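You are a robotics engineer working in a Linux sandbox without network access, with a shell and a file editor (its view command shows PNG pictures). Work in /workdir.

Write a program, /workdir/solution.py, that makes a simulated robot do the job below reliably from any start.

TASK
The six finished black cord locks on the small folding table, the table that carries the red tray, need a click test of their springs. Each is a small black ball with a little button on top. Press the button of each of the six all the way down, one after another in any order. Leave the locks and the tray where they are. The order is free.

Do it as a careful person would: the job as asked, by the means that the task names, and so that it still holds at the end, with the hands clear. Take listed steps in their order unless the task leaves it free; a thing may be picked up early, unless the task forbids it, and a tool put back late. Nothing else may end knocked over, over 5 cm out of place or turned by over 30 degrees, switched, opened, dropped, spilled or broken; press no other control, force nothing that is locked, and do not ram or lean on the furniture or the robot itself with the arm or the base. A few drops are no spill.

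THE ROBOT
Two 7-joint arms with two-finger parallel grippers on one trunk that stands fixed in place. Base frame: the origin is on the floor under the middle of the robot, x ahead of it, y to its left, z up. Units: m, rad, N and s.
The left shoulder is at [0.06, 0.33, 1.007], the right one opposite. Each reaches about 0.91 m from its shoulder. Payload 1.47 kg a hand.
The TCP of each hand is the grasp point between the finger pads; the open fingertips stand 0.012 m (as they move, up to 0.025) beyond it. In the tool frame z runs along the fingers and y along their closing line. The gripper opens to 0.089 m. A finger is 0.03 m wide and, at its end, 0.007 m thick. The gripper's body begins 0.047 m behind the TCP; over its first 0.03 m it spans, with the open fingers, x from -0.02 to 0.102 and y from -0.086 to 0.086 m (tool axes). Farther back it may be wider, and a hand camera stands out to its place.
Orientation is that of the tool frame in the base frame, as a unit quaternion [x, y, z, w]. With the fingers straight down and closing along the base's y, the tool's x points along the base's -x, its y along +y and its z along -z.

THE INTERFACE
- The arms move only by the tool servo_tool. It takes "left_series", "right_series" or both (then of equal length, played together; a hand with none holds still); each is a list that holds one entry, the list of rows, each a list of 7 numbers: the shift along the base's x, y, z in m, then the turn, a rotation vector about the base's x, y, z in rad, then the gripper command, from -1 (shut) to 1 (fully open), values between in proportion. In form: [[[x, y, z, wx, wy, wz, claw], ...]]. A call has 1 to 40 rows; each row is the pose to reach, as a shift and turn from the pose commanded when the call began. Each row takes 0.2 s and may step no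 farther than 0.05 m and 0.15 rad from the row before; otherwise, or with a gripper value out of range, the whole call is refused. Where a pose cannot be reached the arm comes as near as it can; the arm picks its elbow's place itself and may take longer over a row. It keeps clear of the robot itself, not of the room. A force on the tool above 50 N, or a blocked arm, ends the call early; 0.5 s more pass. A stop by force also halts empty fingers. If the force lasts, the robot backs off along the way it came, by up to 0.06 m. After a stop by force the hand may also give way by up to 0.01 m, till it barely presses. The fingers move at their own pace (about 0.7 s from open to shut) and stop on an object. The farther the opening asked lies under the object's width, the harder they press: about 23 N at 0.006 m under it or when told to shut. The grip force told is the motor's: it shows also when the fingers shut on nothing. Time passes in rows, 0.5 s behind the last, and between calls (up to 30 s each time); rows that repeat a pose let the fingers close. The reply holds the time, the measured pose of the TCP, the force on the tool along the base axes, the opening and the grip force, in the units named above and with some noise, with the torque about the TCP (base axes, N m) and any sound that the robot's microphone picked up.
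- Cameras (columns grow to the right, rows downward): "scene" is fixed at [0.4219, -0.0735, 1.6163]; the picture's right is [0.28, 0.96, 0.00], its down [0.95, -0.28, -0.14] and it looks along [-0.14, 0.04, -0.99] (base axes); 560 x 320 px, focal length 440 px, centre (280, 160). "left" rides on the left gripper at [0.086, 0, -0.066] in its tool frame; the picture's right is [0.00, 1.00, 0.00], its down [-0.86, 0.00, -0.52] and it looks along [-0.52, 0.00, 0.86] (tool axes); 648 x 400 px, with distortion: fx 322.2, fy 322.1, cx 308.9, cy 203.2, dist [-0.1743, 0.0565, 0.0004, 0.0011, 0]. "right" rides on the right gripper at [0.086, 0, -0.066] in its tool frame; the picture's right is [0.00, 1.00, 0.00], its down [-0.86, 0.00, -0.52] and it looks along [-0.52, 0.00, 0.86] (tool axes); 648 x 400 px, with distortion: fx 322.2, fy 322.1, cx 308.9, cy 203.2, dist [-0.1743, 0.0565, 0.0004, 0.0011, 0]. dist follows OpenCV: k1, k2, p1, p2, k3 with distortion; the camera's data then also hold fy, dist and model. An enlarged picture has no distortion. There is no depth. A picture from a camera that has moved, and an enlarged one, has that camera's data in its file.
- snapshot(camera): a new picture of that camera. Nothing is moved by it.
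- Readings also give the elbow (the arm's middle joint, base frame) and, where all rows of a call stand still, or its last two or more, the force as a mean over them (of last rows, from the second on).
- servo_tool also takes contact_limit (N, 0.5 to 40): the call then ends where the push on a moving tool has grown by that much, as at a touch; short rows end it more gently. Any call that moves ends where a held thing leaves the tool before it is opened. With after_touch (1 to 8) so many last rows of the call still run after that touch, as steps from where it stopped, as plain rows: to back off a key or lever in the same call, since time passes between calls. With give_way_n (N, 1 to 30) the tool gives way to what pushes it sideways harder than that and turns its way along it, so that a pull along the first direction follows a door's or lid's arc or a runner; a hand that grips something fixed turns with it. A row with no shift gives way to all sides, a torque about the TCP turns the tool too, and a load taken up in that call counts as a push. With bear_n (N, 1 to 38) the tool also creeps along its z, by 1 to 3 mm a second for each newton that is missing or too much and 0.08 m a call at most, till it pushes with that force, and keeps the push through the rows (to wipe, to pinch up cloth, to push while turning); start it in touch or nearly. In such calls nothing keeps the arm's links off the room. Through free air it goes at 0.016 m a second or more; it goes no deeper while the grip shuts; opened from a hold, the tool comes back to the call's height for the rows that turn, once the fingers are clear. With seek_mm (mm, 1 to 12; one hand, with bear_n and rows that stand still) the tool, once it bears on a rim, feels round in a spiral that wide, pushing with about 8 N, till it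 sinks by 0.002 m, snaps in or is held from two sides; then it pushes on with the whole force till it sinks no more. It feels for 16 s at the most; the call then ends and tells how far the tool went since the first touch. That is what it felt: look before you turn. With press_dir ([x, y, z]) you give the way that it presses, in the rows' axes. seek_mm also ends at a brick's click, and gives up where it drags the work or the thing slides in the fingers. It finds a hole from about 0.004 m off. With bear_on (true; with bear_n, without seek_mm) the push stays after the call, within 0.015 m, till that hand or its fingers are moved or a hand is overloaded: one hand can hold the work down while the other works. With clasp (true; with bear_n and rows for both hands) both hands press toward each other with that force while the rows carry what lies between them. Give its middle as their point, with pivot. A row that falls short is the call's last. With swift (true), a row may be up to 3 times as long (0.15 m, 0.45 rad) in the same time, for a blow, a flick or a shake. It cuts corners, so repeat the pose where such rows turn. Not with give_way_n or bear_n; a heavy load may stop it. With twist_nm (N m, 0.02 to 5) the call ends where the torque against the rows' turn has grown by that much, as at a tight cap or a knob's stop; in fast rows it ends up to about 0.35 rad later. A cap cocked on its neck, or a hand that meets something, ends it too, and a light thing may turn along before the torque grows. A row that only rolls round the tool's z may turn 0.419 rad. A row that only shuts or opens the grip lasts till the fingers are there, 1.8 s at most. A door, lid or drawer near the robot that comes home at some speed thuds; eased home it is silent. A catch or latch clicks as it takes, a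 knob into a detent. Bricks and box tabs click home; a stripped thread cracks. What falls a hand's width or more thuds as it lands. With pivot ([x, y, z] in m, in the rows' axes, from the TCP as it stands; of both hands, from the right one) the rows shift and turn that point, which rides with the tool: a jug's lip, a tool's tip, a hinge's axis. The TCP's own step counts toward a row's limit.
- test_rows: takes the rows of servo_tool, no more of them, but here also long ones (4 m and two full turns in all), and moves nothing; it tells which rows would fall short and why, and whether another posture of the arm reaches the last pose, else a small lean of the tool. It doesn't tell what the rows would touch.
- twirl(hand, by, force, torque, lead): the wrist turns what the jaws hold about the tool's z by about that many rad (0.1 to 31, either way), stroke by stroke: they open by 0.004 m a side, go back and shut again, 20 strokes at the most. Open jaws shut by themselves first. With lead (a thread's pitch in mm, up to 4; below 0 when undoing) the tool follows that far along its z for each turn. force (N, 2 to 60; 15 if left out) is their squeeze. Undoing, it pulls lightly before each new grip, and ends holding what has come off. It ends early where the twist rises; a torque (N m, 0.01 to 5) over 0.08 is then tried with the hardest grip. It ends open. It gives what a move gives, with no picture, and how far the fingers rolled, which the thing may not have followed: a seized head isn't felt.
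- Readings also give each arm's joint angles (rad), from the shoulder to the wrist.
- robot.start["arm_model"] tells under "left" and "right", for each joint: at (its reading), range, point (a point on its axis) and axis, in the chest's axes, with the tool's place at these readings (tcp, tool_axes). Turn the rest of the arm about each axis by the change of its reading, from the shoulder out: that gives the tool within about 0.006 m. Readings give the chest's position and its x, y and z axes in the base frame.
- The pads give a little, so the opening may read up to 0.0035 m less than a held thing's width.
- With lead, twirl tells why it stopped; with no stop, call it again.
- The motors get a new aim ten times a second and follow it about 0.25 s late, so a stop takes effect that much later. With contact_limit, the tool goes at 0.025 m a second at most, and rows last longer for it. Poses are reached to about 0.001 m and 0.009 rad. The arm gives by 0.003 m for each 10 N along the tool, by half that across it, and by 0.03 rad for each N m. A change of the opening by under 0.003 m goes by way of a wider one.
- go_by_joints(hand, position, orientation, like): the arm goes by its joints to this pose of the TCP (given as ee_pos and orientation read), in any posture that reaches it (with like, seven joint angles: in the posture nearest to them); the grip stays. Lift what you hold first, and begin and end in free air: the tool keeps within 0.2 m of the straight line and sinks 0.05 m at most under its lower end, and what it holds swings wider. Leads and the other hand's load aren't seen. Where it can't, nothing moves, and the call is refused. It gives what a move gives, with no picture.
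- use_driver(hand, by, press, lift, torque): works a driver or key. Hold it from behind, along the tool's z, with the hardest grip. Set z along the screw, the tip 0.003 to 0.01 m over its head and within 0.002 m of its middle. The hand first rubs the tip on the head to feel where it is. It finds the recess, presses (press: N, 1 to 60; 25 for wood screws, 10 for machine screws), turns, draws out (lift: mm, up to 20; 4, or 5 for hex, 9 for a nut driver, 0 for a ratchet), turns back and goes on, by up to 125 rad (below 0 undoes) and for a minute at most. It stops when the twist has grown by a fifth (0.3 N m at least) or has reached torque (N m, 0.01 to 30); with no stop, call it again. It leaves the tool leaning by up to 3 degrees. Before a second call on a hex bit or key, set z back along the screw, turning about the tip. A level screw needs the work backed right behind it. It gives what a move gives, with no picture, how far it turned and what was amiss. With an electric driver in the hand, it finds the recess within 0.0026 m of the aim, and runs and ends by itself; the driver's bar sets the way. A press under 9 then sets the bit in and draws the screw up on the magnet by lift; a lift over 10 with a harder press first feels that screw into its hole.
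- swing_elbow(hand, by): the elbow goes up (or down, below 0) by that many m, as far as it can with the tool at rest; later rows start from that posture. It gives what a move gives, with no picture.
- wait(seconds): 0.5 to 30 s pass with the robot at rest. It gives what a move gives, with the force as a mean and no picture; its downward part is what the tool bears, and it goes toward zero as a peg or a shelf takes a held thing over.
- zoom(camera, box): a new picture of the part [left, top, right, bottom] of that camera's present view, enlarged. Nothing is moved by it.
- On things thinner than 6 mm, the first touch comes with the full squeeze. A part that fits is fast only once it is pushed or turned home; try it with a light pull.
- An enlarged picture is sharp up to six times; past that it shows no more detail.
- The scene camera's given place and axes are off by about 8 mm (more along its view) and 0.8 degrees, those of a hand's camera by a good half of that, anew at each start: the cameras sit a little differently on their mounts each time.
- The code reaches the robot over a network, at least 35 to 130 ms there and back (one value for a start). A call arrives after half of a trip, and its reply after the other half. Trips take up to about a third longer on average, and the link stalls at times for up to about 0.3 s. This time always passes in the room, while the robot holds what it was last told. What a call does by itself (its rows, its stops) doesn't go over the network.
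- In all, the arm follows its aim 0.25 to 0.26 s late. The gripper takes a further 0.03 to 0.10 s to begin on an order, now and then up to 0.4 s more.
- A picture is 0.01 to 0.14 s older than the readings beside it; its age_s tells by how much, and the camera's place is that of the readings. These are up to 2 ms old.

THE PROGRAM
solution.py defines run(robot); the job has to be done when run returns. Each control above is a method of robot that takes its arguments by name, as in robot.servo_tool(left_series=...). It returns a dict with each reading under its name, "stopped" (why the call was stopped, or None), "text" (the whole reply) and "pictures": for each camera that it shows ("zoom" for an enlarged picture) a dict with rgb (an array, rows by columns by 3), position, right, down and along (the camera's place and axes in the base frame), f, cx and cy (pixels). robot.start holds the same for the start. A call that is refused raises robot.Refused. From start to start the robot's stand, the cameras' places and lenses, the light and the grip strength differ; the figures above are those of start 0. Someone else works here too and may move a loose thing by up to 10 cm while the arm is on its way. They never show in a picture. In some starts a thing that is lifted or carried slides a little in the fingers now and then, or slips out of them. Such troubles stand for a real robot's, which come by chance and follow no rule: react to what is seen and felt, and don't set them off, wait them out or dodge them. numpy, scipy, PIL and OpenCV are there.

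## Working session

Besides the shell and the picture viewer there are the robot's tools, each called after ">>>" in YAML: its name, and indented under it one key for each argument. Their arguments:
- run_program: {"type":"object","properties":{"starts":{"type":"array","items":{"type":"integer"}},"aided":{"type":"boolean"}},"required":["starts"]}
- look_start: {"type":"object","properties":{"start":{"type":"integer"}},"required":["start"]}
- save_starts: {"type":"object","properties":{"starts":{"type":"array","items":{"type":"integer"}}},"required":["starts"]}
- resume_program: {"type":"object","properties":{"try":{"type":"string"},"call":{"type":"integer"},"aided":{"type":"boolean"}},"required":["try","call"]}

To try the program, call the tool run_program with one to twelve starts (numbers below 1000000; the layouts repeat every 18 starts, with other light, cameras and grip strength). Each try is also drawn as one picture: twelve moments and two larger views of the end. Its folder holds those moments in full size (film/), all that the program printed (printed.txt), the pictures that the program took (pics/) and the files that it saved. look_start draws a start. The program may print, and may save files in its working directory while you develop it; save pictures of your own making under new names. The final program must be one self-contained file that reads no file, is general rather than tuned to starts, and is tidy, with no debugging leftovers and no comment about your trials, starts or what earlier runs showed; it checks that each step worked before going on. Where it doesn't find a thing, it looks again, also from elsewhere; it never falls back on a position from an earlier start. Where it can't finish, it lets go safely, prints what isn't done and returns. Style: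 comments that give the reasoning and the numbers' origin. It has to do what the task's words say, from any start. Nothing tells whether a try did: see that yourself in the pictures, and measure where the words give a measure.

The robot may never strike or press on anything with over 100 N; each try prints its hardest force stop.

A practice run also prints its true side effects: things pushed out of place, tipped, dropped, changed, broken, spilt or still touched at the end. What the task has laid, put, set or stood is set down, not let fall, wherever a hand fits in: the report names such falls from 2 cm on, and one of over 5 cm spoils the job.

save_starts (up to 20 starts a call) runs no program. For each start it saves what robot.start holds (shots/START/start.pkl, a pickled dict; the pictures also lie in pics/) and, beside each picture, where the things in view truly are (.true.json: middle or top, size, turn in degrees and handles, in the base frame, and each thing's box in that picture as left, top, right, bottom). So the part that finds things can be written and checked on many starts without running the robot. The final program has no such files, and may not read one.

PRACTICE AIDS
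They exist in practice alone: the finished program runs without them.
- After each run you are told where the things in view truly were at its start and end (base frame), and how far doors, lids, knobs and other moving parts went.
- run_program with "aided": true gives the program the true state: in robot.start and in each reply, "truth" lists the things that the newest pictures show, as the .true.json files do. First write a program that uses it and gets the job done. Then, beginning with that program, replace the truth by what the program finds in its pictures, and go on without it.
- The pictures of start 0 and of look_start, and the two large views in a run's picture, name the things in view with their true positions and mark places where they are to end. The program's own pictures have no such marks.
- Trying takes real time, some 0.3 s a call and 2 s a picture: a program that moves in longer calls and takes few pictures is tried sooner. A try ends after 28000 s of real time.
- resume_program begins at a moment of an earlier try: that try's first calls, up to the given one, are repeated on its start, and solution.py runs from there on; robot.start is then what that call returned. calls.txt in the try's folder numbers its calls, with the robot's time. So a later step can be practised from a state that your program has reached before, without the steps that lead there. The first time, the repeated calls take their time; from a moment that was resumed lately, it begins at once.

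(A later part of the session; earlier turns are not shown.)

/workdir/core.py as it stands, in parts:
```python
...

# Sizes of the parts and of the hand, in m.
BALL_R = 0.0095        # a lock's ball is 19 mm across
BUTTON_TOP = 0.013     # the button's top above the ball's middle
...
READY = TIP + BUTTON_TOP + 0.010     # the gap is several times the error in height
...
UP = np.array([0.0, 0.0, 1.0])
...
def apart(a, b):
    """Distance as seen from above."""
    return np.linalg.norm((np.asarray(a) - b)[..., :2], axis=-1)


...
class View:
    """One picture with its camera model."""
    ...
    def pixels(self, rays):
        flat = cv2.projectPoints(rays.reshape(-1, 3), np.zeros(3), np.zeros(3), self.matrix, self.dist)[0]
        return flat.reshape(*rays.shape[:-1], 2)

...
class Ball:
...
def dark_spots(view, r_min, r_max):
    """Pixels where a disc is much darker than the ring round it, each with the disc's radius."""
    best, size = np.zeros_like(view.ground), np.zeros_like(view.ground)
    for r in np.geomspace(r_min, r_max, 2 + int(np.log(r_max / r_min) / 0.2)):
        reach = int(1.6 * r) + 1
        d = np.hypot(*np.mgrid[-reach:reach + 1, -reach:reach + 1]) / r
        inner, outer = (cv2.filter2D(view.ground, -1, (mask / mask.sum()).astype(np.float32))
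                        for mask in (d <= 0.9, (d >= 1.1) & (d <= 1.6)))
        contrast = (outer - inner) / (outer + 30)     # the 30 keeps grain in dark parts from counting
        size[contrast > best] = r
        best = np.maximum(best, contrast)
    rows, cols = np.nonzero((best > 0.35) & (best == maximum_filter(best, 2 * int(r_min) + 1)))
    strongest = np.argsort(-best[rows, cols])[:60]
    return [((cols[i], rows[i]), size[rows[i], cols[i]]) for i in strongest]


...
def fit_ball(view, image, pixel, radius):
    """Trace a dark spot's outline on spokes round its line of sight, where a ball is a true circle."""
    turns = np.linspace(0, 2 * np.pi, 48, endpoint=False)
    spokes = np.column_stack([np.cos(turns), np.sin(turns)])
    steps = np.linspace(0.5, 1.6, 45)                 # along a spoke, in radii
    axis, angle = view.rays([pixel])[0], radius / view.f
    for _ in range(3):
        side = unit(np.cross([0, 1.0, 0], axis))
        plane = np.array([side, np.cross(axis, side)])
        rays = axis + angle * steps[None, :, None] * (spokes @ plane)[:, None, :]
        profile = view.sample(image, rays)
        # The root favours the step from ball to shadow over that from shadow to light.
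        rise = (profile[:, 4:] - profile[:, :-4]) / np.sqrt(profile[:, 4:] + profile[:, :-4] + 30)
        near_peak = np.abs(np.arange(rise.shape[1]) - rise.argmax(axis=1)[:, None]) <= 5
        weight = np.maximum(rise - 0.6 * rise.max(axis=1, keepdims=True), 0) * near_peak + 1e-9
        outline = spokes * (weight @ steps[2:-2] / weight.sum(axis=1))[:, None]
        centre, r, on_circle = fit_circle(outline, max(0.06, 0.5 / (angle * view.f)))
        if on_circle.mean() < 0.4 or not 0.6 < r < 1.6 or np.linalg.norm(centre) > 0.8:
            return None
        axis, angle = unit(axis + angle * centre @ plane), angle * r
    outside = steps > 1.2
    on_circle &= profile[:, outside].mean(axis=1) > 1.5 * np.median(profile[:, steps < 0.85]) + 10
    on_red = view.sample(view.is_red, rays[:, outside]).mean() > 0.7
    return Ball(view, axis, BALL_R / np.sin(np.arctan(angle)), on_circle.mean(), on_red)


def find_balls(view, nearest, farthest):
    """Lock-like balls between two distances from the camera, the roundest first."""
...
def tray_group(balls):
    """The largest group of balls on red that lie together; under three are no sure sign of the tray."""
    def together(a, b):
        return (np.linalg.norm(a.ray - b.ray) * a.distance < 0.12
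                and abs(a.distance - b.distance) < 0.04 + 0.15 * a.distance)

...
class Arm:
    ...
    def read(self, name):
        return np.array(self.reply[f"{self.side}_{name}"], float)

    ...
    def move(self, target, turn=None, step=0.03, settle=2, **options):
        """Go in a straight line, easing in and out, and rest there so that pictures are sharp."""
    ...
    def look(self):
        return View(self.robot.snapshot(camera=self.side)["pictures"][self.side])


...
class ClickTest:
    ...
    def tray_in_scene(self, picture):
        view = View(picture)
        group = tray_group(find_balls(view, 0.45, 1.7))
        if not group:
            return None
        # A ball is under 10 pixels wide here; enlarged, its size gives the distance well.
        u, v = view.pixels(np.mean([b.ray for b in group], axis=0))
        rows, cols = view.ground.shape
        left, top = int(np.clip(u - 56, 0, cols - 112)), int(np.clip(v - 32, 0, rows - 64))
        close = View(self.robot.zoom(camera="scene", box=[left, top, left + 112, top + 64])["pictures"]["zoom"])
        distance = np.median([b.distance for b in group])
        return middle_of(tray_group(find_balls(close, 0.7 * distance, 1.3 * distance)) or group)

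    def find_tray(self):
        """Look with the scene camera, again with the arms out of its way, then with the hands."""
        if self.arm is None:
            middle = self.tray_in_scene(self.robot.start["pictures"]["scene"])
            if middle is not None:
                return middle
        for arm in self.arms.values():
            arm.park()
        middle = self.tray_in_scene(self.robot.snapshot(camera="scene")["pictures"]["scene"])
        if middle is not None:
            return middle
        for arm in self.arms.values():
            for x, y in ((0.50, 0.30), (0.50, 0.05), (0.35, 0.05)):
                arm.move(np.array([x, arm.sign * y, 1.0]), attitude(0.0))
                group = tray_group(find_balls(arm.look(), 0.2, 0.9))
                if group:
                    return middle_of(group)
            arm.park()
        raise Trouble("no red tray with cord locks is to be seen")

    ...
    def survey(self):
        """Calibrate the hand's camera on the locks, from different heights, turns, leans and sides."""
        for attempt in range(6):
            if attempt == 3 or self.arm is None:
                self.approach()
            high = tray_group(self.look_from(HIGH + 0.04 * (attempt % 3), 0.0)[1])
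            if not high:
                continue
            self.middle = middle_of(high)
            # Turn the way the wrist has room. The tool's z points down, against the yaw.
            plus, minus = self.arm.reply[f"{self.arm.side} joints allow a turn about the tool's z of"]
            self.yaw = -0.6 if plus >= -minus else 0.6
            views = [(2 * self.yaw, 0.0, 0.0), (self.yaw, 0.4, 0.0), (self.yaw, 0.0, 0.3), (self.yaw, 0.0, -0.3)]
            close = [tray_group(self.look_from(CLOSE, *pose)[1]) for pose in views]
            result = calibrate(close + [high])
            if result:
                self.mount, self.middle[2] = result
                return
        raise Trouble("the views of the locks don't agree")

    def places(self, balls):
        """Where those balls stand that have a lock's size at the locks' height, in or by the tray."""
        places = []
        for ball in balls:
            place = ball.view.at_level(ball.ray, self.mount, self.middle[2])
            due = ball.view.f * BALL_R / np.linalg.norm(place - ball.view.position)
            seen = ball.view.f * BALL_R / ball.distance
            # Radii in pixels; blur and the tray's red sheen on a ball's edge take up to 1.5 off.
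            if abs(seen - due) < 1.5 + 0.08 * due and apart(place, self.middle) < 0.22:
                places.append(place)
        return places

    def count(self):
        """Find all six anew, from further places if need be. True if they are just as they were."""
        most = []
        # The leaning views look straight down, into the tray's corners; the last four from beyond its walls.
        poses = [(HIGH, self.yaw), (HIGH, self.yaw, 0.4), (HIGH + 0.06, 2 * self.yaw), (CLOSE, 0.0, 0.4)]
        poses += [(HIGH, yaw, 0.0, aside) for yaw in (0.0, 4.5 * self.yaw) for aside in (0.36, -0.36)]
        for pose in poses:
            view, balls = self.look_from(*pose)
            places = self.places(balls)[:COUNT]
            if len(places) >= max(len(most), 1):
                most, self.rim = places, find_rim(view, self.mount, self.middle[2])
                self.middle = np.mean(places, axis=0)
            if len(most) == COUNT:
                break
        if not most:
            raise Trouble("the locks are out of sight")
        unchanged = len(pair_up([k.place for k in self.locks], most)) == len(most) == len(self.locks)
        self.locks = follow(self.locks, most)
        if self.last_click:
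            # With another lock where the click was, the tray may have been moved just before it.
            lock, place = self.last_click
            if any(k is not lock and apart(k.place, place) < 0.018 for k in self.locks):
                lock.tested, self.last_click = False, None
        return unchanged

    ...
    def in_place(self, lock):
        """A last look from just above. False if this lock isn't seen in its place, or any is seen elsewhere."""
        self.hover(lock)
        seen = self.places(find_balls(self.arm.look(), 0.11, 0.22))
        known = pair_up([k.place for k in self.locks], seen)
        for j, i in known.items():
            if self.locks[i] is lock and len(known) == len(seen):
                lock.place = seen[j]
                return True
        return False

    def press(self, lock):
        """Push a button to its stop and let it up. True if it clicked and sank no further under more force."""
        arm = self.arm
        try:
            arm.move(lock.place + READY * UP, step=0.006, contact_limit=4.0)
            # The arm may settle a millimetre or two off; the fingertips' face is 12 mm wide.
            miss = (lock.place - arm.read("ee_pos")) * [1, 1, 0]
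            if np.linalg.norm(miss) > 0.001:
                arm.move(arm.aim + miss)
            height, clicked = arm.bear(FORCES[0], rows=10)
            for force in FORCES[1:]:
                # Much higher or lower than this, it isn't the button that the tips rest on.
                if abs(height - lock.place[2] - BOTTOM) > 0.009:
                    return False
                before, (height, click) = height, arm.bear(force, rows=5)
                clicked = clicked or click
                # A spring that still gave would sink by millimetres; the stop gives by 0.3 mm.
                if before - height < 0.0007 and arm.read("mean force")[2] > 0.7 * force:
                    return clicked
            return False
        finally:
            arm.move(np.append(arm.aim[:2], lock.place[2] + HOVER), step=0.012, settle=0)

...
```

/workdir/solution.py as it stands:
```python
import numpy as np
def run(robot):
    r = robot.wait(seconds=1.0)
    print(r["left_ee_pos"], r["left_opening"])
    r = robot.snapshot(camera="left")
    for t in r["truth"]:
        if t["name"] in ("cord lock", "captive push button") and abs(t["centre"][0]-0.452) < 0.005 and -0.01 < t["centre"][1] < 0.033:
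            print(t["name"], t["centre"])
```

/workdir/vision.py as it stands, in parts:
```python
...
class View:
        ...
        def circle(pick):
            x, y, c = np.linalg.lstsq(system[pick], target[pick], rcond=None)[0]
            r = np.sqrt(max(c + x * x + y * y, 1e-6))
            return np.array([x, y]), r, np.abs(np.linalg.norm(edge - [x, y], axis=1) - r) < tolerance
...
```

View /workdir/my/tip8.png

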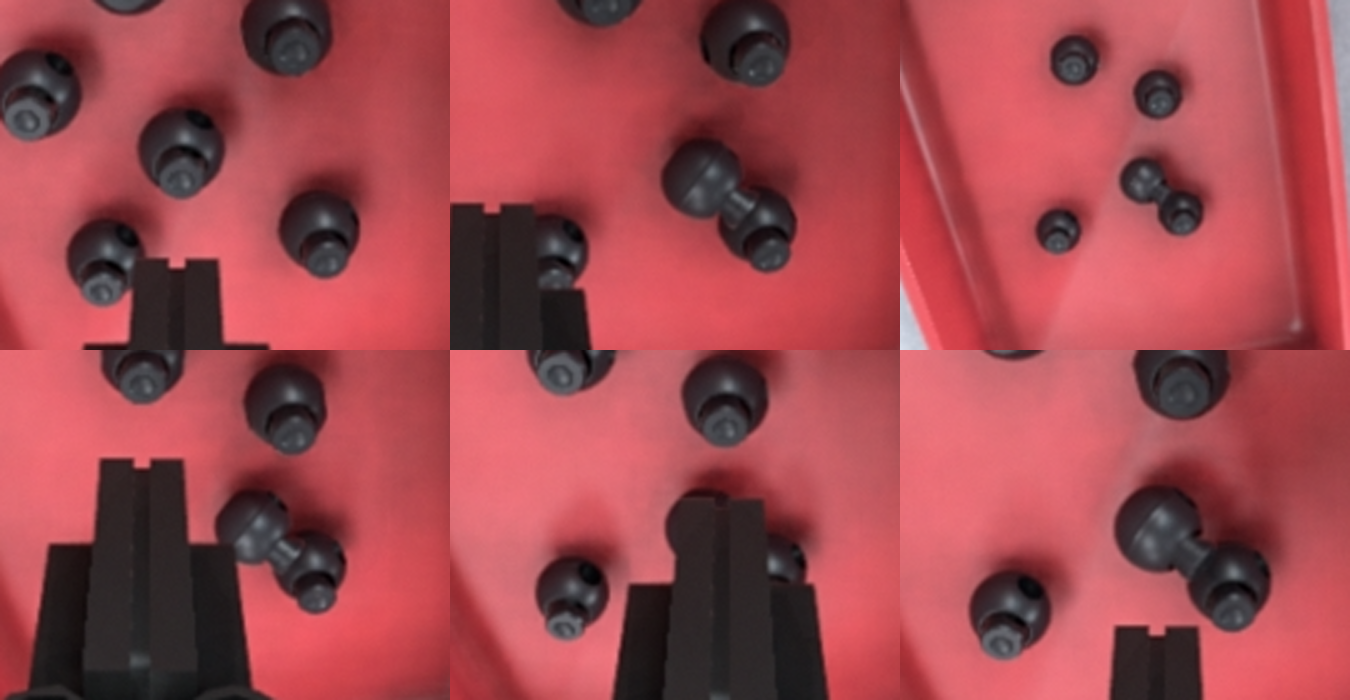

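```bash
cd /workdir && python - <<'EOF'
s = open('core.py').read()
def rep(old, new):
    global s
    assert s.count(old) == 1, old
    s = s.replace(old, new)
rep("# Sizes of the parts and of the hand, in m.\n",
    "# Sizes in m: the parts' own dimensions, and the hand's as in the robot's description.\n")
rep('''    rows, cols = np.nonzero((best > 0.35)''',
    '''    # A black ball is far more than a third darker than its ground; the outline weeds out the rest.
    rows, cols = np.nonzero((best > 0.35)''')
rep('''        if on_circle.mean() < 0.4 or not 0.6 < r < 1.6 or np.linalg.norm(centre) > 0.8:
''', '''        # A circle that leaves the stretch which the spokes cover is not this spot's outline.
        if on_circle.mean() < 0.4 or not 0.6 < r < 1.6 or np.linalg.norm(centre) > 0.8:
''')
rep('''    outside = steps > 1.2
''', '''    # Only that part of the outline counts which has clearly brighter ground beyond it.
    outside = steps > 1.2
''')
rep('''    def together(a, b):
''', '''    def together(a, b):
        # Within about half the tray's length; a distance told by size may be off by 15 %.
''')
rep('''        group = tray_group(find_balls(view, 0.45, 1.7))
''', '''        group = tray_group(find_balls(view, 0.45, 1.7))     # from chest height down to the floor
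''')
rep('''        for arm in self.arms.values():
            for x, y in ((0.50, 0.30), (0.50, 0.05), (0.35, 0.05)):
''', '''        for arm in self.arms.values():
            # From chest height these views overlap and cover the space in front of this arm.
            for x, y in ((0.50, 0.30), (0.50, 0.05), (0.35, 0.05)):
''')
rep('''        for attempt in range(6):
''', '''        # Each new attempt starts higher, to take in more; after three the tray is sought anew.
        for attempt in range(6):
''')
rep('''            self.yaw = -0.6 if plus >= -minus else 0.6
''', '''            self.yaw = -0.6 if plus >= -minus else 0.6
            # A turn of 1.2 rad shows the mount's sideways error, a lean that along the fingers.
''')
rep('''            # Radii in pixels; blur and the tray's red sheen on a ball's edge take up to 1.5 off.
''', '''            # Radii in pixels; blur and the tray's red sheen on a ball's edge take up to 1.5 off.
            # No lock is farther from the middle than half the tray's length and a move of 0.1 m.
''')
rep('''            if any(k is not lock and apart(k.place, place) < 0.018 for k in self.locks):
''', '''            if any(k is not lock and apart(k.place, place) < 2 * BALL_R for k in self.locks):
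''')
rep('''        seen = self.places(find_balls(self.arm.look(), 0.11, 0.22))
''', '''        seen = self.places(find_balls(self.arm.look(), 0.11, 0.22))     # this lock is 0.17 m from the camera
''')
rep('''            arm.move(lock.place + READY * UP, step=0.006, contact_limit=4.0)
''', '''            # Nothing should be touched on the way down; 4 N is just clear of the sensor's noise.
            arm.move(lock.place + READY * UP, step=0.006, contact_limit=4.0)
''')
open('core.py','w').write(s)
EOF
cp core.py solution.py; python -m pyflakes solution.py 2>&1 | head; awk 'length>115' solution.py; wc -l solution.py; grep -nE "truth|open\(|pickle|trial|start[0-9]" solution.py; python -c "import solution; print('ok')"
```

```text
python3.13: No module named pyflakes
604 solution.py
152:    trials = [through((k + gap * np.arange(3)) % n) for gap in (n // 3, n // 4) for k in range(0, n, 2)]
153:    on_circle = max((t[2] for t in trials), key=np.sum)
ok
```

>>> run_program:
  starts: [2000,3001,4002,5003,6004,7005,8006,9007,10008,11009,12010,13011]

```text
start 2000: the program ran to its end; ended at 85 s after 55 calls; force stops 0; side effects: none; picture: runs/014_start2000/film.png
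truly, at the start (base frame, m): captive push button middle [0.453, 0.002, 0.679], slid to -0.0 (shut 0.0, open 0.003); captive push button middle [0.459, -0.03, 0.679], slid to -0.0 (shut 0.0, open 0.003); captive push button middle [0.488, 0.004, 0.68], slid to -0.0 (shut 0.0, open 0.003); captive push button middle [0.453, 0.04, 0.679], slid to -0.0 (shut 0.0, open 0.003); cord lock middle [0.459, -0.03, 0.672], turned 177.0 degrees; cord lock middle [0.453, 0.04, 0.672], turned 162.0 degrees; cord lock middle [0.426, -0.029, 0.672], turned 123.0 degrees; cord lock middle [0.488, 0.004, 0.672], turned 178.0 degrees; red tray middle [0.454, 0.005, 0.685], turned 48.0 degrees; cord lock middle [0.453, 0.002, 0.672], turned -171.0 degrees; cord lock middle [0.419, 0.004, 0.672], turned 138.0 degrees; folding table middle [0.495, 0.049, 0.33], turned 45.0 degrees
truly, at the end (base frame, m): captive push button middle [0.454, 0.001, 0.679], slid to -0.0 (shut 0.0, open 0.003); captive push button middle [0.426, -0.03, 0.679], slid to -0.0 (shut 0.0, open 0.003); captive push button middle [0.46, -0.031, 0.679], slid to -0.0 (shut 0.0, open 0.003); captive push button middle [0.419, 0.003, 0.679], slid to -0.0 (shut 0.0, open 0.003); captive push button middle [0.489, 0.003, 0.68], slid to -0.0 (shut 0.0, open 0.003); captive push button middle [0.454, 0.039, 0.679], slid to -0.0 (shut 0.0, open 0.003); red tray middle [0.454, 0.005, 0.685], turned 48.0 degrees; cord lock middle [0.426, -0.03, 0.672], turned 123.0 degrees; cord lock middle [0.419, 0.003, 0.672], turned 138.0 degrees; cord lock middle [0.454, 0.001, 0.672], turned -171.0 degrees; cord lock middle [0.46, -0.031, 0.672], turned 177.0 degrees; cord lock middle [0.454, 0.039, 0.672], turned 162.0 degrees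; cord lock middle [0.489, 0.003, 0.672], turned 178.0 degrees; folding table middle [0.495, 0.049, 0.33], turned 45.0 degrees
truly, parts that move: captive push button slides from 0 (shut) to 3 (open) mm: -0 at the start, -0 to 3.4 on the way, -0 at the end
6 of 6 buttons pressed to the stop, each with a click.

start 3001: the program ran to its end; ended at 80 s after 52 calls; force stops 0; side effects: none; picture: runs/014_start3001/film.png
truly, at the start (base frame, m): captive push button middle [0.453, 0.002, 0.679], slid to -0.0 (shut 0.0, open 0.003); captive push button middle [0.426, -0.029, 0.679], slid to -0.0 (shut 0.0, open 0.003); captive push button middle [0.459, -0.03, 0.679], slid to -0.0 (shut 0.0, open 0.003); captive push button middle [0.419, 0.004, 0.679], slid to -0.0 (shut 0.0, open 0.003); captive push button middle [0.488, 0.004, 0.68], slid to -0.0 (shut 0.0, open 0.003); captive push button middle [0.453, 0.04, 0.679], slid to -0.0 (shut 0.0, open 0.003); cord lock middle [0.426, -0.029, 0.672], turned 123.0 degrees; cord lock middle [0.459, -0.03, 0.672], turned 177.0 degrees; cord lock middle [0.419, 0.004, 0.672], turned 138.0 degrees; cord lock middle [0.453, 0.002, 0.672], turned -171.0 degrees; red tray middle [0.454, 0.005, 0.685], turned 48.0 degrees; cord lock middle [0.488, 0.004, 0.672], turned 178.0 degrees; cord lock middle [0.453, 0.04, 0.672], turned 162.0 degrees
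truly, at the end (base frame, m): captive push button middle [0.454, 0.003, 0.679], slid to -0.0 (shut 0.0, open 0.003); captive push button middle [0.426, -0.028, 0.679], slid to -0.0 (shut 0.0, open 0.003); captive push button middle [0.461, -0.029, 0.679], slid to -0.0 (shut 0.0, open 0.003); captive push button middle [0.42, 0.005, 0.679], slid to -0.0 (shut 0.0, open 0.003); captive push button middle [0.488, 0.006, 0.68], slid to -0.0 (shut 0.0, open 0.003); captive push button middle [0.453, 0.042, 0.679], slid to -0.0 (shut 0.0, open 0.003); red tray middle [0.454, 0.006, 0.685], turned 48.0 degrees; cord lock middle [0.42, 0.005, 0.672], turned 138.0 degrees; cord lock middle [0.454, 0.003, 0.672], turned -171.0 degrees; cord lock middle [0.426, -0.028, 0.672], turned 123.0 degrees; cord lock middle [0.453, 0.042, 0.672], turned 162.0 degrees; cord lock middle [0.461, -0.029, 0.672], turned 177.0 degrees; cord lock middle [0.488, 0.006, 0.672], turned 178.0 degrees; folding table middle [0.495, 0.05, 0.33], turned 45.0 degrees; kitchen scale middle [0.389, 0.615, 0.709], turned -135.0 degrees; captive push button middle [0.684, 0.683, 0.724], slid to -0.0 (shut 0.0, open 0.003)
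truly, parts that move: captive push button slides from 0 (shut) to 3 (open) mm: -0 at the start, -0 to 3.4 on the way, -0 at the end
6 of 6 buttons pressed to the stop, each with a click.

start 4002: the program ran to its end; ended at 84 s after 53 calls; force stops 0; side effects: none; picture: runs/014_start4002/film.png
truly, at the start (base frame, m): captive push button middle [0.453, -0.068, 0.679], slid to -0.0 (shut 0.0, open 0.003); captive push button middle [0.426, -0.1, 0.679], slid to -0.0 (shut 0.0, open 0.003); captive push button middle [0.459, -0.101, 0.679], slid to -0.0 (shut 0.0, open 0.003); captive push button middle [0.419, -0.067, 0.679], slid to -0.0 (shut 0.0, open 0.003); captive push button middle [0.488, -0.066, 0.68], slid to -0.0 (shut 0.0, open 0.003); captive push button middle [0.453, -0.03, 0.679], slid to -0.0 (shut 0.0, open 0.003); cord lock middle [0.453, -0.03, 0.672], turned 162.0 degrees; cord lock middle [0.488, -0.066, 0.672], turned 178.0 degrees; cord lock middle [0.459, -0.101, 0.672], turned 177.0 degrees; red tray middle [0.454, -0.065, 0.685], turned 48.0 degrees; cord lock middle [0.453, -0.069, 0.672], turned -171.0 degrees; cord lock middle [0.426, -0.1, 0.672], turned 123.0 degrees; cord lock middle [0.419, -0.067, 0.672], turned 138.0 degrees; folding table middle [0.495, -0.021, 0.33], turned 45.0 degrees
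truly, at the end (base frame, m): captive push button middle [0.454, -0.068, 0.679], slid to -0.0 (shut 0.0, open 0.003); captive push button middle [0.427, -0.099, 0.679], slid to -0.0 (shut 0.0, open 0.003); captive push button middle [0.46, -0.1, 0.679], slid to -0.0 (shut 0.0, open 0.003); captive push button middle [0.42, -0.067, 0.679], slid to -0.0 (shut 0.0, open 0.003); captive push button middle [0.489, -0.067, 0.68], slid to -0.0 (shut 0.0, open 0.003); captive push button middle [0.453, -0.029, 0.679], slid to -0.0 (shut 0.0, open 0.003); red tray middle [0.454, -0.065, 0.685], turned 48.0 degrees; cord lock middle [0.42, -0.067, 0.672], turned 138.0 degrees; cord lock middle [0.454, -0.068, 0.672], turned -171.0 degrees; cord lock middle [0.453, -0.029, 0.672], turned 162.0 degrees; cord lock middle [0.427, -0.099, 0.672], turned 123.0 degrees; cord lock middle [0.46, -0.1, 0.672], turned 177.0 degrees; cord lock middle [0.489, -0.067, 0.672], turned 178.0 degrees; folding table middle [0.495, -0.021, 0.33], turned 45.0 degrees; kitchen scale middle [0.389, 0.544, 0.709], turned -135.0 degrees; kitchen scale tare button middle [0.289, 0.566, 0.719], slid to -0.0 (shut 0.0, open 0.002)
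truly, parts that move: captive push button slides from 0 (shut) to 3 (open) mm: -0 at the start, -0 to 3.4 on the way, -0 at the end; kitchen scale tare button slides from 0 (shut) to 2 (open) mm: -0 at the start, -0 to -0 on the way, -0 at the end
6 of 6 buttons pressed to the stop, each with a click.

start 5003: the program ran to its end; ended at 83 s after 54 calls; force stops 0; side effects: none; picture: runs/014_start5003/film.png
truly, at the start (base frame, m): captive push button middle [0.453, 0.002, 0.679], slid to -0.0 (shut 0.0, open 0.003); captive push button middle [0.426, -0.029, 0.679], slid to -0.0 (shut 0.0, open 0.003); captive push button middle [0.459, -0.03, 0.679], slid to -0.0 (shut 0.0, open 0.003); captive push button middle [0.419, 0.004, 0.679], slid to -0.0 (shut 0.0, open 0.003); captive push button middle [0.488, 0.004, 0.68], slid to -0.0 (shut 0.0, open 0.003); captive push button middle [0.453, 0.04, 0.679], slid to -0.0 (shut 0.0, open 0.003); cord lock middle [0.426, -0.029, 0.672], turned 123.0 degrees; cord lock middle [0.459, -0.03, 0.672], turned 177.0 degrees; cord lock middle [0.419, 0.004, 0.672], turned 138.0 degrees; red tray middle [0.454, 0.005, 0.685], turned 48.0 degrees; cord lock middle [0.453, 0.002, 0.672], turned -171.0 degrees; cord lock middle [0.488, 0.004, 0.672], turned 178.0 degrees; cord lock middle [0.453, 0.04, 0.672], turned 162.0 degrees; folding table middle [0.495, 0.049, 0.33], turned 45.0 degrees
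truly, at the end (base frame, m): captive push button middle [0.454, 0.003, 0.679], slid to -0.0 (shut 0.0, open 0.003); captive push button middle [0.425, -0.029, 0.679], slid to -0.0 (shut 0.0, open 0.003); captive push button middle [0.46, -0.03, 0.679], slid to -0.0 (shut 0.0, open 0.003); captive push button middle [0.419, 0.005, 0.679], slid to -0.0 (shut 0.0, open 0.003); captive push button middle [0.487, 0.005, 0.68], slid to -0.0 (shut 0.0, open 0.003); captive push button middle [0.454, 0.042, 0.679], slid to -0.0 (shut 0.0, open 0.003); red tray middle [0.454, 0.006, 0.685], turned 48.0 degrees; cord lock middle [0.419, 0.005, 0.672], turned 138.0 degrees; cord lock middle [0.454, 0.003, 0.672], turned -171.0 degrees; cord lock middle [0.454, 0.042, 0.672], turned 162.0 degrees; cord lock middle [0.425, -0.029, 0.672], turned 123.0 degrees; cord lock middle [0.46, -0.03, 0.672], turned 177.0 degrees; cord lock middle [0.487, 0.005, 0.672], turned 178.0 degrees; folding table middle [0.495, 0.049, 0.33], turned 45.0 degrees; kitchen scale middle [0.389, 0.615, 0.709], turned -135.0 degrees
truly, parts that move: captive push button slides from 0 (shut) to 3 (open) mm: -0 at the start, -0 to 3.4 on the way, -0 at the end
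6 of 6 buttons pressed to the stop, each with a click.

start 6004: the program ran to its end; ended at 84 s after 52 calls; force stops 0; side effects: none; picture: runs/014_start6004/film.png
truly, at the start (base frame, m): captive push button middle [0.453, 0.073, 0.679], slid to -0.0 (shut 0.0, open 0.003); captive push button middle [0.426, 0.041, 0.679], slid to -0.0 (shut 0.0, open 0.003); captive push button middle [0.459, 0.04, 0.679], slid to -0.0 (shut 0.0, open 0.003); captive push button middle [0.419, 0.075, 0.679], slid to -0.0 (shut 0.0, open 0.003); captive push button middle [0.488, 0.075, 0.68], slid to -0.0 (shut 0.0, open 0.003); captive push button middle [0.453, 0.111, 0.679], slid to -0.0 (shut 0.0, open 0.003); cord lock middle [0.459, 0.04, 0.672], turned 177.0 degrees; cord lock middle [0.426, 0.041, 0.672], turned 123.0 degrees; cord lock middle [0.488, 0.075, 0.672], turned 178.0 degrees; cord lock middle [0.453, 0.073, 0.672], turned -171.0 degrees; red tray middle [0.454, 0.076, 0.685], turned 48.0 degrees; cord lock middle [0.419, 0.075, 0.672], turned 138.0 degrees; cord lock middle [0.453, 0.111, 0.672], turned 162.0 degrees; folding table middle [0.495, 0.12, 0.33], turned 45.0 degrees; kitchen scale middle [0.389, 0.686, 0.709], turned -135.0 degrees
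truly, at the end (base frame, m): captive push button middle [0.454, 0.073, 0.679], slid to -0.0 (shut 0.0, open 0.003); captive push button middle [0.427, 0.041, 0.679], slid to -0.0 (shut 0.0, open 0.003); captive push button middle [0.46, 0.04, 0.679], slid to -0.0 (shut 0.0, open 0.003); captive push button middle [0.419, 0.074, 0.679], slid to -0.0 (shut 0.0, open 0.003); captive push button middle [0.489, 0.075, 0.68], slid to -0.0 (shut 0.0, open 0.003); captive push button middle [0.454, 0.111, 0.679], slid to -0.0 (shut 0.0, open 0.003); red tray middle [0.454, 0.076, 0.685], turned 48.0 degrees; cord lock middle [0.419, 0.074, 0.672], turned 138.0 degrees; cord lock middle [0.454, 0.073, 0.672], turned -171.0 degrees; cord lock middle [0.454, 0.111, 0.672], turned 162.0 degrees; cord lock middle [0.427, 0.041, 0.672], turned 123.0 degrees; cord lock middle [0.46, 0.04, 0.672], turned 177.0 degrees; cord lock middle [0.489, 0.075, 0.672], turned 178.0 degrees; folding table middle [0.495, 0.12, 0.33], turned 45.0 degrees
truly, parts that move: captive push button slides from 0 (shut) to 3 (open) mm: -0 at the start, -0 to 3.4 on the way, -0 at the end
6 of 6 buttons pressed to the stop, each with a click.

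start 7005: the program ran to its end; ended at 83 s after 53 calls; force stops 0; side effects: none; picture: runs/014_start7005/film.png
truly, at the start (base frame, m): captive push button middle [0.453, -0.068, 0.679], slid to -0.0 (shut 0.0, open 0.003); captive push button middle [0.426, -0.1, 0.679], slid to -0.0 (shut 0.0, open 0.003); captive push button middle [0.459, -0.101, 0.679], slid to -0.0 (shut 0.0, open 0.003); captive push button middle [0.419, -0.067, 0.679], slid to -0.0 (shut 0.0, open 0.003); captive push button middle [0.488, -0.066, 0.68], slid to -0.0 (shut 0.0, open 0.003); captive push button middle [0.453, -0.03, 0.679], slid to -0.0 (shut 0.0, open 0.003); cord lock middle [0.459, -0.101, 0.672], turned 177.0 degrees; cord lock middle [0.426, -0.1, 0.672], turned 123.0 degrees; cord lock middle [0.453, -0.03, 0.672], turned 162.0 degrees; cord lock middle [0.453, -0.069, 0.672], turned -171.0 degrees; red tray middle [0.454, -0.065, 0.685], turned 48.0 degrees; cord lock middle [0.488, -0.066, 0.672], turned 178.0 degrees; cord lock middle [0.419, -0.067, 0.672], turned 138.0 degrees; folding table middle [0.495, -0.021, 0.33], turned 45.0 degrees; kitchen scale middle [0.389, 0.544, 0.709], turned -135.0 degrees
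truly, at the end (base frame, m): captive push button middle [0.454, -0.068, 0.679], slid to -0.0 (shut 0.0, open 0.003); captive push button middle [0.426, -0.1, 0.679], slid to -0.0 (shut 0.0, open 0.003); captive push button middle [0.46, -0.1, 0.679], slid to -0.0 (shut 0.0, open 0.003); captive push button middle [0.418, -0.066, 0.679], slid to -0.0 (shut 0.0, open 0.003); captive push button middle [0.488, -0.066, 0.68], slid to -0.0 (shut 0.0, open 0.003); captive push button middle [0.453, -0.03, 0.679], slid to -0.0 (shut 0.0, open 0.003); red tray middle [0.454, -0.065, 0.685], turned 48.0 degrees; cord lock middle [0.418, -0.066, 0.672], turned 138.0 degrees; cord lock middle [0.454, -0.068, 0.672], turned -171.0 degrees; cord lock middle [0.453, -0.03, 0.672], turned 162.0 degrees; cord lock middle [0.426, -0.1, 0.672], turned 123.0 degrees; cord lock middle [0.46, -0.1, 0.672], turned 177.0 degrees; cord lock middle [0.488, -0.066, 0.672], turned 178.0 degrees; folding table middle [0.495, -0.021, 0.33], turned 45.0 degrees; kitchen scale middle [0.389, 0.544, 0.709], turned -135.0 degrees; kitchen scale tare button middle [0.289, 0.566, 0.719], slid to -0.0 (shut 0.0, open 0.002)
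truly, parts that move: captive push button slides from 0 (shut) to 3 (open) mm: -0 at the start, -0 to 3.4 on the way, -0 at the end; kitchen scale tare button slides from 0 (shut) to 2 (open) mm: -0 at the start, -0 to -0 on the way, -0 at the end
6 of 6 buttons pressed to the stop, each with a click.

start 8006: the program ran to its end; ended at 574 s after 398 calls; force stops 0; side effects: none; picture: runs/014_start8006/film.png
truly, at the start (base frame, m): captive push button middle [0.453, 0.002, 0.679], slid to -0.0 (shut 0.0, open 0.003); captive push button middle [0.426, -0.029, 0.679], slid to -0.0 (shut 0.0, open 0.003); captive push button middle [0.459, -0.03, 0.679], slid to -0.0 (shut 0.0, open 0.003); captive push button middle [0.419, 0.004, 0.679], slid to -0.0 (shut 0.0, open 0.003); captive push button middle [0.488, 0.004, 0.68], slid to -0.0 (shut 0.0, open 0.003); captive push button middle [0.453, 0.04, 0.679], slid to -0.0 (shut 0.0, open 0.003); cord lock middle [0.453, 0.04, 0.672], turned 162.0 degrees; cord lock middle [0.459, -0.03, 0.672], turned 177.0 degrees; cord lock middle [0.426, -0.029, 0.672], turned 123.0 degrees; cord lock middle [0.488, 0.004, 0.672], turned 178.0 degrees; red tray middle [0.454, 0.005, 0.685], turned 48.0 degrees; cord lock middle [0.453, 0.002, 0.672], turned -171.0 degrees; cord lock middle [0.419, 0.004, 0.672], turned 138.0 degrees; kitchen scale middle [0.389, 0.615, 0.709], turned -135.0 degrees; folding table middle [0.495, 0.049, 0.33], turned 45.0 degrees
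truly, at the end (base frame, m): captive push button middle [0.453, 0.002, 0.679], slid to -0.0 (shut 0.0, open 0.003); captive push button middle [0.426, -0.029, 0.679], slid to -0.0 (shut 0.0, open 0.003); captive push button middle [0.459, -0.03, 0.679], slid to -0.0 (shut 0.0, open 0.003); captive push button middle [0.419, 0.004, 0.679], slid to -0.0 (shut 0.0, open 0.003); captive push button middle [0.488, 0.004, 0.68], slid to -0.0 (shut 0.0, open 0.003); captive push button middle [0.453, 0.04, 0.679], slid to -0.0 (shut 0.0, open 0.003); cord lock middle [0.453, 0.04, 0.672], turned 162.0 degrees; cord lock middle [0.419, 0.004, 0.672], turned 138.0 degrees; red tray middle [0.454, 0.005, 0.685], turned 48.0 degrees; cord lock middle [0.453, 0.002, 0.672], turned -171.0 degrees; cord lock middle [0.488, 0.004, 0.672], turned 178.0 degrees; cord lock middle [0.426, -0.029, 0.672], turned 123.0 degrees; cord lock middle [0.459, -0.03, 0.672], turned 177.0 degrees; folding table middle [0.495, 0.049, 0.33], turned 45.0 degrees
truly, parts that move: captive push button slides from 0 (shut) to 3 (open) mm: -0 at the start, -0 to -0 on the way, -0 at the end; kitchen scale tare button slides from 0 (shut) to 2 (open) mm: -0 at the start, -0 to -0 on the way, -0 at the end
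Starting with a fresh look, as the views of the locks don't agree.
Starting with a fresh look, as the views of the locks don't agree.
Starting with a fresh look, as the views of the locks don't agree.
Starting with a fresh look, as the views of the locks don't agree.
Starting with a fresh look, as the views of the locks don't agree.
Starting with a fresh look, as the views of the locks don't agree.
0 of 6 buttons pressed to the stop, each with a click.
Not done: 6 of the locks were not found.

start 9007: the program ran to its end; ended at 86 s after 57 calls; force stops 0; side effects: none; picture: runs/014_start9007/film.png
truly, at the start (base frame, m): captive push button middle [0.453, 0.073, 0.679], slid to -0.0 (shut 0.0, open 0.003); captive push button middle [0.426, 0.041, 0.679], slid to -0.0 (shut 0.0, open 0.003); captive push button middle [0.459, 0.04, 0.679], slid to -0.0 (shut 0.0, open 0.003); captive push button middle [0.419, 0.075, 0.679], slid to -0.0 (shut 0.0, open 0.003); captive push button middle [0.488, 0.075, 0.68], slid to -0.0 (shut 0.0, open 0.003); captive push button middle [0.453, 0.111, 0.679], slid to -0.0 (shut 0.0, open 0.003); cord lock middle [0.453, 0.111, 0.672], turned 162.0 degrees; cord lock middle [0.419, 0.075, 0.672], turned 138.0 degrees; red tray middle [0.454, 0.076, 0.685], turned 48.0 degrees; cord lock middle [0.453, 0.073, 0.672], turned -171.0 degrees; cord lock middle [0.426, 0.041, 0.672], turned 123.0 degrees; cord lock middle [0.488, 0.075, 0.672], turned 178.0 degrees; cord lock middle [0.459, 0.04, 0.672], turned 177.0 degrees; folding table middle [0.495, 0.12, 0.33], turned 45.0 degrees
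truly, at the end (base frame, m): captive push button middle [0.454, 0.073, 0.679], slid to -0.0 (shut 0.0, open 0.003); captive push button middle [0.428, 0.041, 0.679], slid to -0.0 (shut 0.0, open 0.003); captive push button middle [0.46, 0.04, 0.679], slid to -0.0 (shut 0.0, open 0.003); captive push button middle [0.418, 0.074, 0.679], slid to -0.0 (shut 0.0, open 0.003); captive push button middle [0.488, 0.075, 0.68], slid to -0.0 (shut 0.0, open 0.003); captive push button middle [0.454, 0.11, 0.679], slid to -0.0 (shut 0.0, open 0.003); red tray middle [0.454, 0.076, 0.685], turned 48.0 degrees; cord lock middle [0.428, 0.041, 0.672], turned 123.0 degrees; cord lock middle [0.418, 0.074, 0.672], turned 138.0 degrees; cord lock middle [0.454, 0.073, 0.672], turned -171.0 degrees; cord lock middle [0.46, 0.04, 0.672], turned 177.0 degrees; cord lock middle [0.454, 0.11, 0.672], turned 162.0 degrees; cord lock middle [0.488, 0.075, 0.672], turned 178.0 degrees; folding table middle [0.495, 0.12, 0.33], turned 45.0 degrees
truly, parts that move: captive push button slides from 0 (shut) to 3 (open) mm: -0 at the start, -0 to 3.4 on the way, -0 at the end
6 of 6 buttons pressed to the stop, each with a click.

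start 10008: the program ran to its end; ended at 87 s after 54 calls; force stops 0; side effects: none; picture: runs/014_start10008/film.png
truly, at the start (base frame, m): captive push button middle [0.453, -0.068, 0.679], slid to -0.0 (shut 0.0, open 0.003); captive push button middle [0.426, -0.1, 0.679], slid to -0.0 (shut 0.0, open 0.003); captive push button middle [0.459, -0.101, 0.679], slid to -0.0 (shut 0.0, open 0.003); captive push button middle [0.419, -0.067, 0.679], slid to -0.0 (shut 0.0, open 0.003); captive push button middle [0.488, -0.066, 0.68], slid to -0.0 (shut 0.0, open 0.003); captive push button middle [0.453, -0.03, 0.679], slid to -0.0 (shut 0.0, open 0.003); cord lock middle [0.426, -0.1, 0.672], turned 123.0 degrees; cord lock middle [0.419, -0.067, 0.672], turned 138.0 degrees; cord lock middle [0.459, -0.101, 0.672], turned 177.0 degrees; cord lock middle [0.453, -0.03, 0.672], turned 162.0 degrees; red tray middle [0.454, -0.065, 0.685], turned 48.0 degrees; cord lock middle [0.453, -0.068, 0.672], turned -171.0 degrees; cord lock middle [0.488, -0.066, 0.672], turned 178.0 degrees; folding table middle [0.495, -0.021, 0.33], turned 45.0 degrees
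truly, at the end (base frame, m): captive push button middle [0.454, -0.069, 0.679], slid to -0.0 (shut 0.0, open 0.003); captive push button middle [0.427, -0.1, 0.679], slid to -0.0 (shut 0.0, open 0.003); captive push button middle [0.46, -0.101, 0.679], slid to -0.0 (shut 0.0, open 0.003); captive push button middle [0.42, -0.066, 0.679], slid to -0.0 (shut 0.0, open 0.003); captive push button middle [0.489, -0.066, 0.68], slid to -0.0 (shut 0.0, open 0.003); captive push button middle [0.454, -0.03, 0.679], slid to -0.0 (shut 0.0, open 0.003); red tray middle [0.454, -0.065, 0.685], turned 48.0 degrees; cord lock middle [0.42, -0.066, 0.672], turned 138.0 degrees; cord lock middle [0.454, -0.069, 0.672], turned -171.0 degrees; cord lock middle [0.454, -0.03, 0.672], turned 162.0 degrees; cord lock middle [0.427, -0.1, 0.672], turned 123.0 degrees; cord lock middle [0.46, -0.101, 0.672], turned 177.0 degrees; cord lock middle [0.489, -0.066, 0.672], turned 178.0 degrees; folding table middle [0.495, -0.021, 0.33], turned 45.0 degrees; kitchen scale middle [0.389, 0.544, 0.709], turned -135.0 degrees; steel bowl middle [0.698, 0.642, 0.732], turned 45.0 degrees
truly, parts that move: captive push button slides from 0 (shut) to 3 (open) mm: -0 at the start, -0 to 3.4 on the way, -0 at the end
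6 of 6 buttons pressed to the stop, each with a click.

start 11009: the program ran to its end; ended at 84 s after 53 calls; force stops 0; side effects: none; picture: runs/014_start11009/film.png
truly, at the start (base frame, m): captive push button middle [0.488, 0.004, 0.68], slid to -0.0 (shut 0.0, open 0.003); cord lock middle [0.453, 0.04, 0.672], turned 162.0 degrees; cord lock middle [0.488, 0.004, 0.672], turned 178.0 degrees; red tray middle [0.454, 0.005, 0.685], turned 48.0 degrees; cord lock middle [0.453, 0.002, 0.672], turned -171.0 degrees; cord lock middle [0.459, -0.03, 0.672], turned 177.0 degrees; cord lock middle [0.419, 0.004, 0.672], turned 138.0 degrees; cord lock middle [0.426, -0.029, 0.672], turned 123.0 degrees; folding table middle [0.495, 0.049, 0.33], turned 45.0 degrees
truly, at the end (base frame, m): captive push button middle [0.455, 0.001, 0.679], slid to -0.0 (shut 0.0, open 0.003); captive push button middle [0.426, -0.03, 0.679], slid to -0.0 (shut 0.0, open 0.003); captive push button middle [0.46, -0.031, 0.679], slid to -0.0 (shut 0.0, open 0.003); captive push button middle [0.42, 0.003, 0.679], slid to -0.0 (shut 0.0, open 0.003); captive push button middle [0.489, 0.004, 0.68], slid to -0.0 (shut 0.0, open 0.003); captive push button middle [0.453, 0.04, 0.679], slid to -0.0 (shut 0.0, open 0.003); red tray middle [0.454, 0.005, 0.685], turned 48.0 degrees; cord lock middle [0.426, -0.03, 0.672], turned 123.0 degrees; cord lock middle [0.42, 0.003, 0.672], turned 138.0 degrees; cord lock middle [0.455, 0.001, 0.672], turned -171.0 degrees; cord lock middle [0.46, -0.031, 0.672], turned 177.0 degrees; cord lock middle [0.453, 0.04, 0.672], turned 162.0 degrees; cord lock middle [0.489, 0.004, 0.672], turned 178.0 degrees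; folding table middle [0.495, 0.049, 0.33], turned 45.0 degrees
truly, parts that move: captive push button slides from 0 (shut) to 3 (open) mm: -0 at the start, -0 to 3.4 on the way, -0 at the end
6 of 6 buttons pressed to the stop, each with a click.

start 12010: the program ran to its end; ended at 87 s after 54 calls; force stops 0; side effects: none; picture: runs/014_start12010/film.png
truly, at the start (base frame, m): captive push button middle [0.453, 0.073, 0.679], slid to -0.0 (shut 0.0, open 0.003); captive push button middle [0.488, 0.075, 0.68], slid to -0.0 (shut 0.0, open 0.003); captive push button middle [0.453, 0.111, 0.679], slid to -0.0 (shut 0.0, open 0.003); cord lock middle [0.453, 0.111, 0.672], turned 162.0 degrees; cord lock middle [0.459, 0.04, 0.672], turned 177.0 degrees; cord lock middle [0.488, 0.075, 0.672], turned 178.0 degrees; cord lock middle [0.426, 0.041, 0.672], turned 123.0 degrees; red tray middle [0.454, 0.076, 0.685], turned 48.0 degrees; cord lock middle [0.453, 0.073, 0.672], turned -171.0 degrees; cord lock middle [0.419, 0.075, 0.672], turned 138.0 degrees; kitchen scale middle [0.389, 0.686, 0.709], turned -135.0 degrees; folding table middle [0.495, 0.12, 0.33], turned 45.0 degrees
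truly, at the end (base frame, m): captive push button middle [0.455, 0.073, 0.679], slid to -0.0 (shut 0.0, open 0.003); captive push button middle [0.427, 0.041, 0.679], slid to -0.0 (shut 0.0, open 0.003); captive push button middle [0.46, 0.04, 0.679], slid to -0.0 (shut 0.0, open 0.003); captive push button middle [0.419, 0.074, 0.679], slid to -0.0 (shut 0.0, open 0.003); captive push button middle [0.488, 0.076, 0.68], slid to -0.0 (shut 0.0, open 0.003); captive push button middle [0.453, 0.111, 0.679], slid to -0.0 (shut 0.0, open 0.003); red tray middle [0.454, 0.076, 0.685], turned 48.0 degrees; cord lock middle [0.419, 0.074, 0.672], turned 138.0 degrees; cord lock middle [0.455, 0.073, 0.672], turned -171.0 degrees; cord lock middle [0.453, 0.111, 0.672], turned 162.0 degrees; cord lock middle [0.427, 0.041, 0.672], turned 123.0 degrees; cord lock middle [0.46, 0.04, 0.672], turned 177.0 degrees; cord lock middle [0.488, 0.076, 0.672], turned 178.0 degrees; folding table middle [0.495, 0.12, 0.33], turned 45.0 degrees
truly, parts that move: captive push button slides from 0 (shut) to 3 (open) mm: -0 at the start, -0 to 3.4 on the way, -0 at the end
6 of 6 buttons pressed to the stop, each with a click.

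start 13011: the program ran to its end; ended at 88 s after 54 calls; force stops 0; side effects: none; picture: runs/014_start13011/film.png
truly, at the start (base frame, m): captive push button middle [0.453, 0.002, 0.679], slid to -0.0 (shut 0.0, open 0.003); captive push button middle [0.426, -0.029, 0.679], slid to -0.0 (shut 0.0, open 0.003); captive push button middle [0.459, -0.03, 0.679], slid to -0.0 (shut 0.0, open 0.003); captive push button middle [0.419, 0.004, 0.679], slid to -0.0 (shut 0.0, open 0.003); captive push button middle [0.488, 0.004, 0.68], slid to -0.0 (shut 0.0, open 0.003); captive push button middle [0.453, 0.04, 0.679], slid to -0.0 (shut 0.0, open 0.003); cord lock middle [0.426, -0.029, 0.672], turned 123.0 degrees; cord lock middle [0.459, -0.03, 0.672], turned 177.0 degrees; cord lock middle [0.419, 0.004, 0.672], turned 138.0 degrees; cord lock middle [0.453, 0.002, 0.672], turned -171.0 degrees; red tray middle [0.454, 0.005, 0.685], turned 48.0 degrees; cord lock middle [0.488, 0.004, 0.672], turned 178.0 degrees; cord lock middle [0.453, 0.04, 0.672], turned 162.0 degrees; folding table middle [0.495, 0.05, 0.33], turned 45.0 degrees; kitchen scale middle [0.389, 0.615, 0.709], turned -135.0 degrees
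truly, at the end (base frame, m): captive push button middle [0.455, 0.004, 0.679], slid to -0.0 (shut 0.0, open 0.003); captive push button middle [0.427, -0.029, 0.679], slid to -0.0 (shut 0.0, open 0.003); captive push button middle [0.46, -0.03, 0.679], slid to -0.0 (shut 0.0, open 0.003); captive push button middle [0.42, 0.005, 0.679], slid to -0.0 (shut 0.0, open 0.003); captive push button middle [0.489, 0.005, 0.68], slid to -0.0 (shut 0.0, open 0.003); captive push button middle [0.455, 0.042, 0.679], slid to -0.0 (shut 0.0, open 0.003); red tray middle [0.454, 0.006, 0.685], turned 48.0 degrees; cord lock middle [0.42, 0.005, 0.672], turned 138.0 degrees; cord lock middle [0.455, 0.004, 0.672], turned -171.0 degrees; cord lock middle [0.427, -0.029, 0.672], turned 123.0 degrees; cord lock middle [0.455, 0.042, 0.672], turned 162.0 degrees; cord lock middle [0.46, -0.03, 0.672], turned 177.0 degrees; cord lock middle [0.489, 0.005, 0.672], turned 178.0 degrees; folding table middle [0.495, 0.05, 0.33], turned 45.0 degrees; kitchen scale middle [0.389, 0.615, 0.709], turned -135.0 degrees
truly, parts that move: captive push button slides from 0 (shut) to 3 (open) mm: -0 at the start, -0 to 3.4 on the way, -0 at the end
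6 of 6 buttons pressed to the stop, each with a click.
```

```bash
cd /workdir && cp core.py core_v3.py && ls runs/014_start8006/pics | head -30 && cat runs/014_start8006/pics/$(ls runs/014_start8006/pics | grep -E "left|right" | grep json | sed -n 3p) && cat > ld.py <<'EOF'
import json, glob, os, numpy as np
from PIL import Image
def pics(run):
    out=[]
    for j in sorted(glob.glob(f'{run}/pics/*.json')):
        if j.endswith('.true.json'): continue
        d=json.load(open(j)); d['rgb']=np.array(Image.open(j[:-5]+'.png').convert('RGB')); d['name']=os.path.basename(j)[:-5]
        out.append(d)
    return out
EOF
python - <<'EOF'
import ld, numpy as np, cv2, core as C
from PIL import Image
P=[p for p in ld.pics('runs/014_start8006') if not p['name'].startswith('000') and p['name'][4:] in('left','right')]
print(len(P)); tiles=[]
for p in P[:6]:
    v=C.View(p); B=C.find_balls(v,0.15,0.5); im=p['rgb'].copy()
    print(p['name'],len(B),len(C.tray_group(B)),[(round(float(b.roundness),2),bool(b.on_red)) for b in B])
    for b in B: cv2.circle(im,tuple(v.pixels(b.ray).round().astype(int).tolist()),3,(0,255,255) if b.on_red else (255,255,0),-1)
    tiles.append(im)
Image.fromarray(np.vstack([np.hstack(tiles[0:2]),np.hstack(tiles[2:4]),np.hstack(tiles[4:6])])).save('my/f8006.png')
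EOF
```

```text
000_left.json
000_left.png
000_right.json
000_right.png
000_scene.json
000_scene.png
001_zoom.json
001_zoom.png
005_left.json
005_left.png
007_left.json
007_left.png
010_left.json
010_left.png
012_left.json
012_left.png
014_left.json
014_left.png
017_left.json
017_left.png
019_left.json
019_left.png
022_left.json
022_left.png
024_left.json
024_left.png
026_left.json
026_left.png
029_left.json
029_left.png
{"position": [0.3641, 0.0077, 0.9482], "right": [-0.0018, 1.0, -0.0016], "down": [0.8553, 0.0024, 0.5181], "along": [0.5181, -0.0005, -0.8553], "f": 322.2, "cx": 308.9, "cy": 203.2, "fy": 322.1, "dist": [-0.1743, 0.0565, 0.0004, 0.0011, 0], "model": "radial", "age_s": 0.033}180
005_left 6 6 [(1.0, True), (1.0, True), (1.0, True), (1.0, True), (1.0, True), (1.0, True)]
007_left 6 6 [(1.0, True), (1.0, True), (1.0, True), (1.0, True), (1.0, True), (0.94, True)]
010_left 6 6 [(1.0, True), (1.0, True), (1.0, True), (1.0, True), (1.0, True), (1.0, True)]
012_left 6 6 [(1.0, True), (1.0, True), (1.0, True), (1.0, True), (0.94, True), (0.85, True)]
014_left 6 6 [(1.0, True), (1.0, True), (1.0, True), (1.0, True), (0.94, True), (0.88, True)]
017_left 6 6 [(1.0, True), (1.0, True), (1.0, True), (1.0, True), (1.0, True), (1.0, True)]
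```

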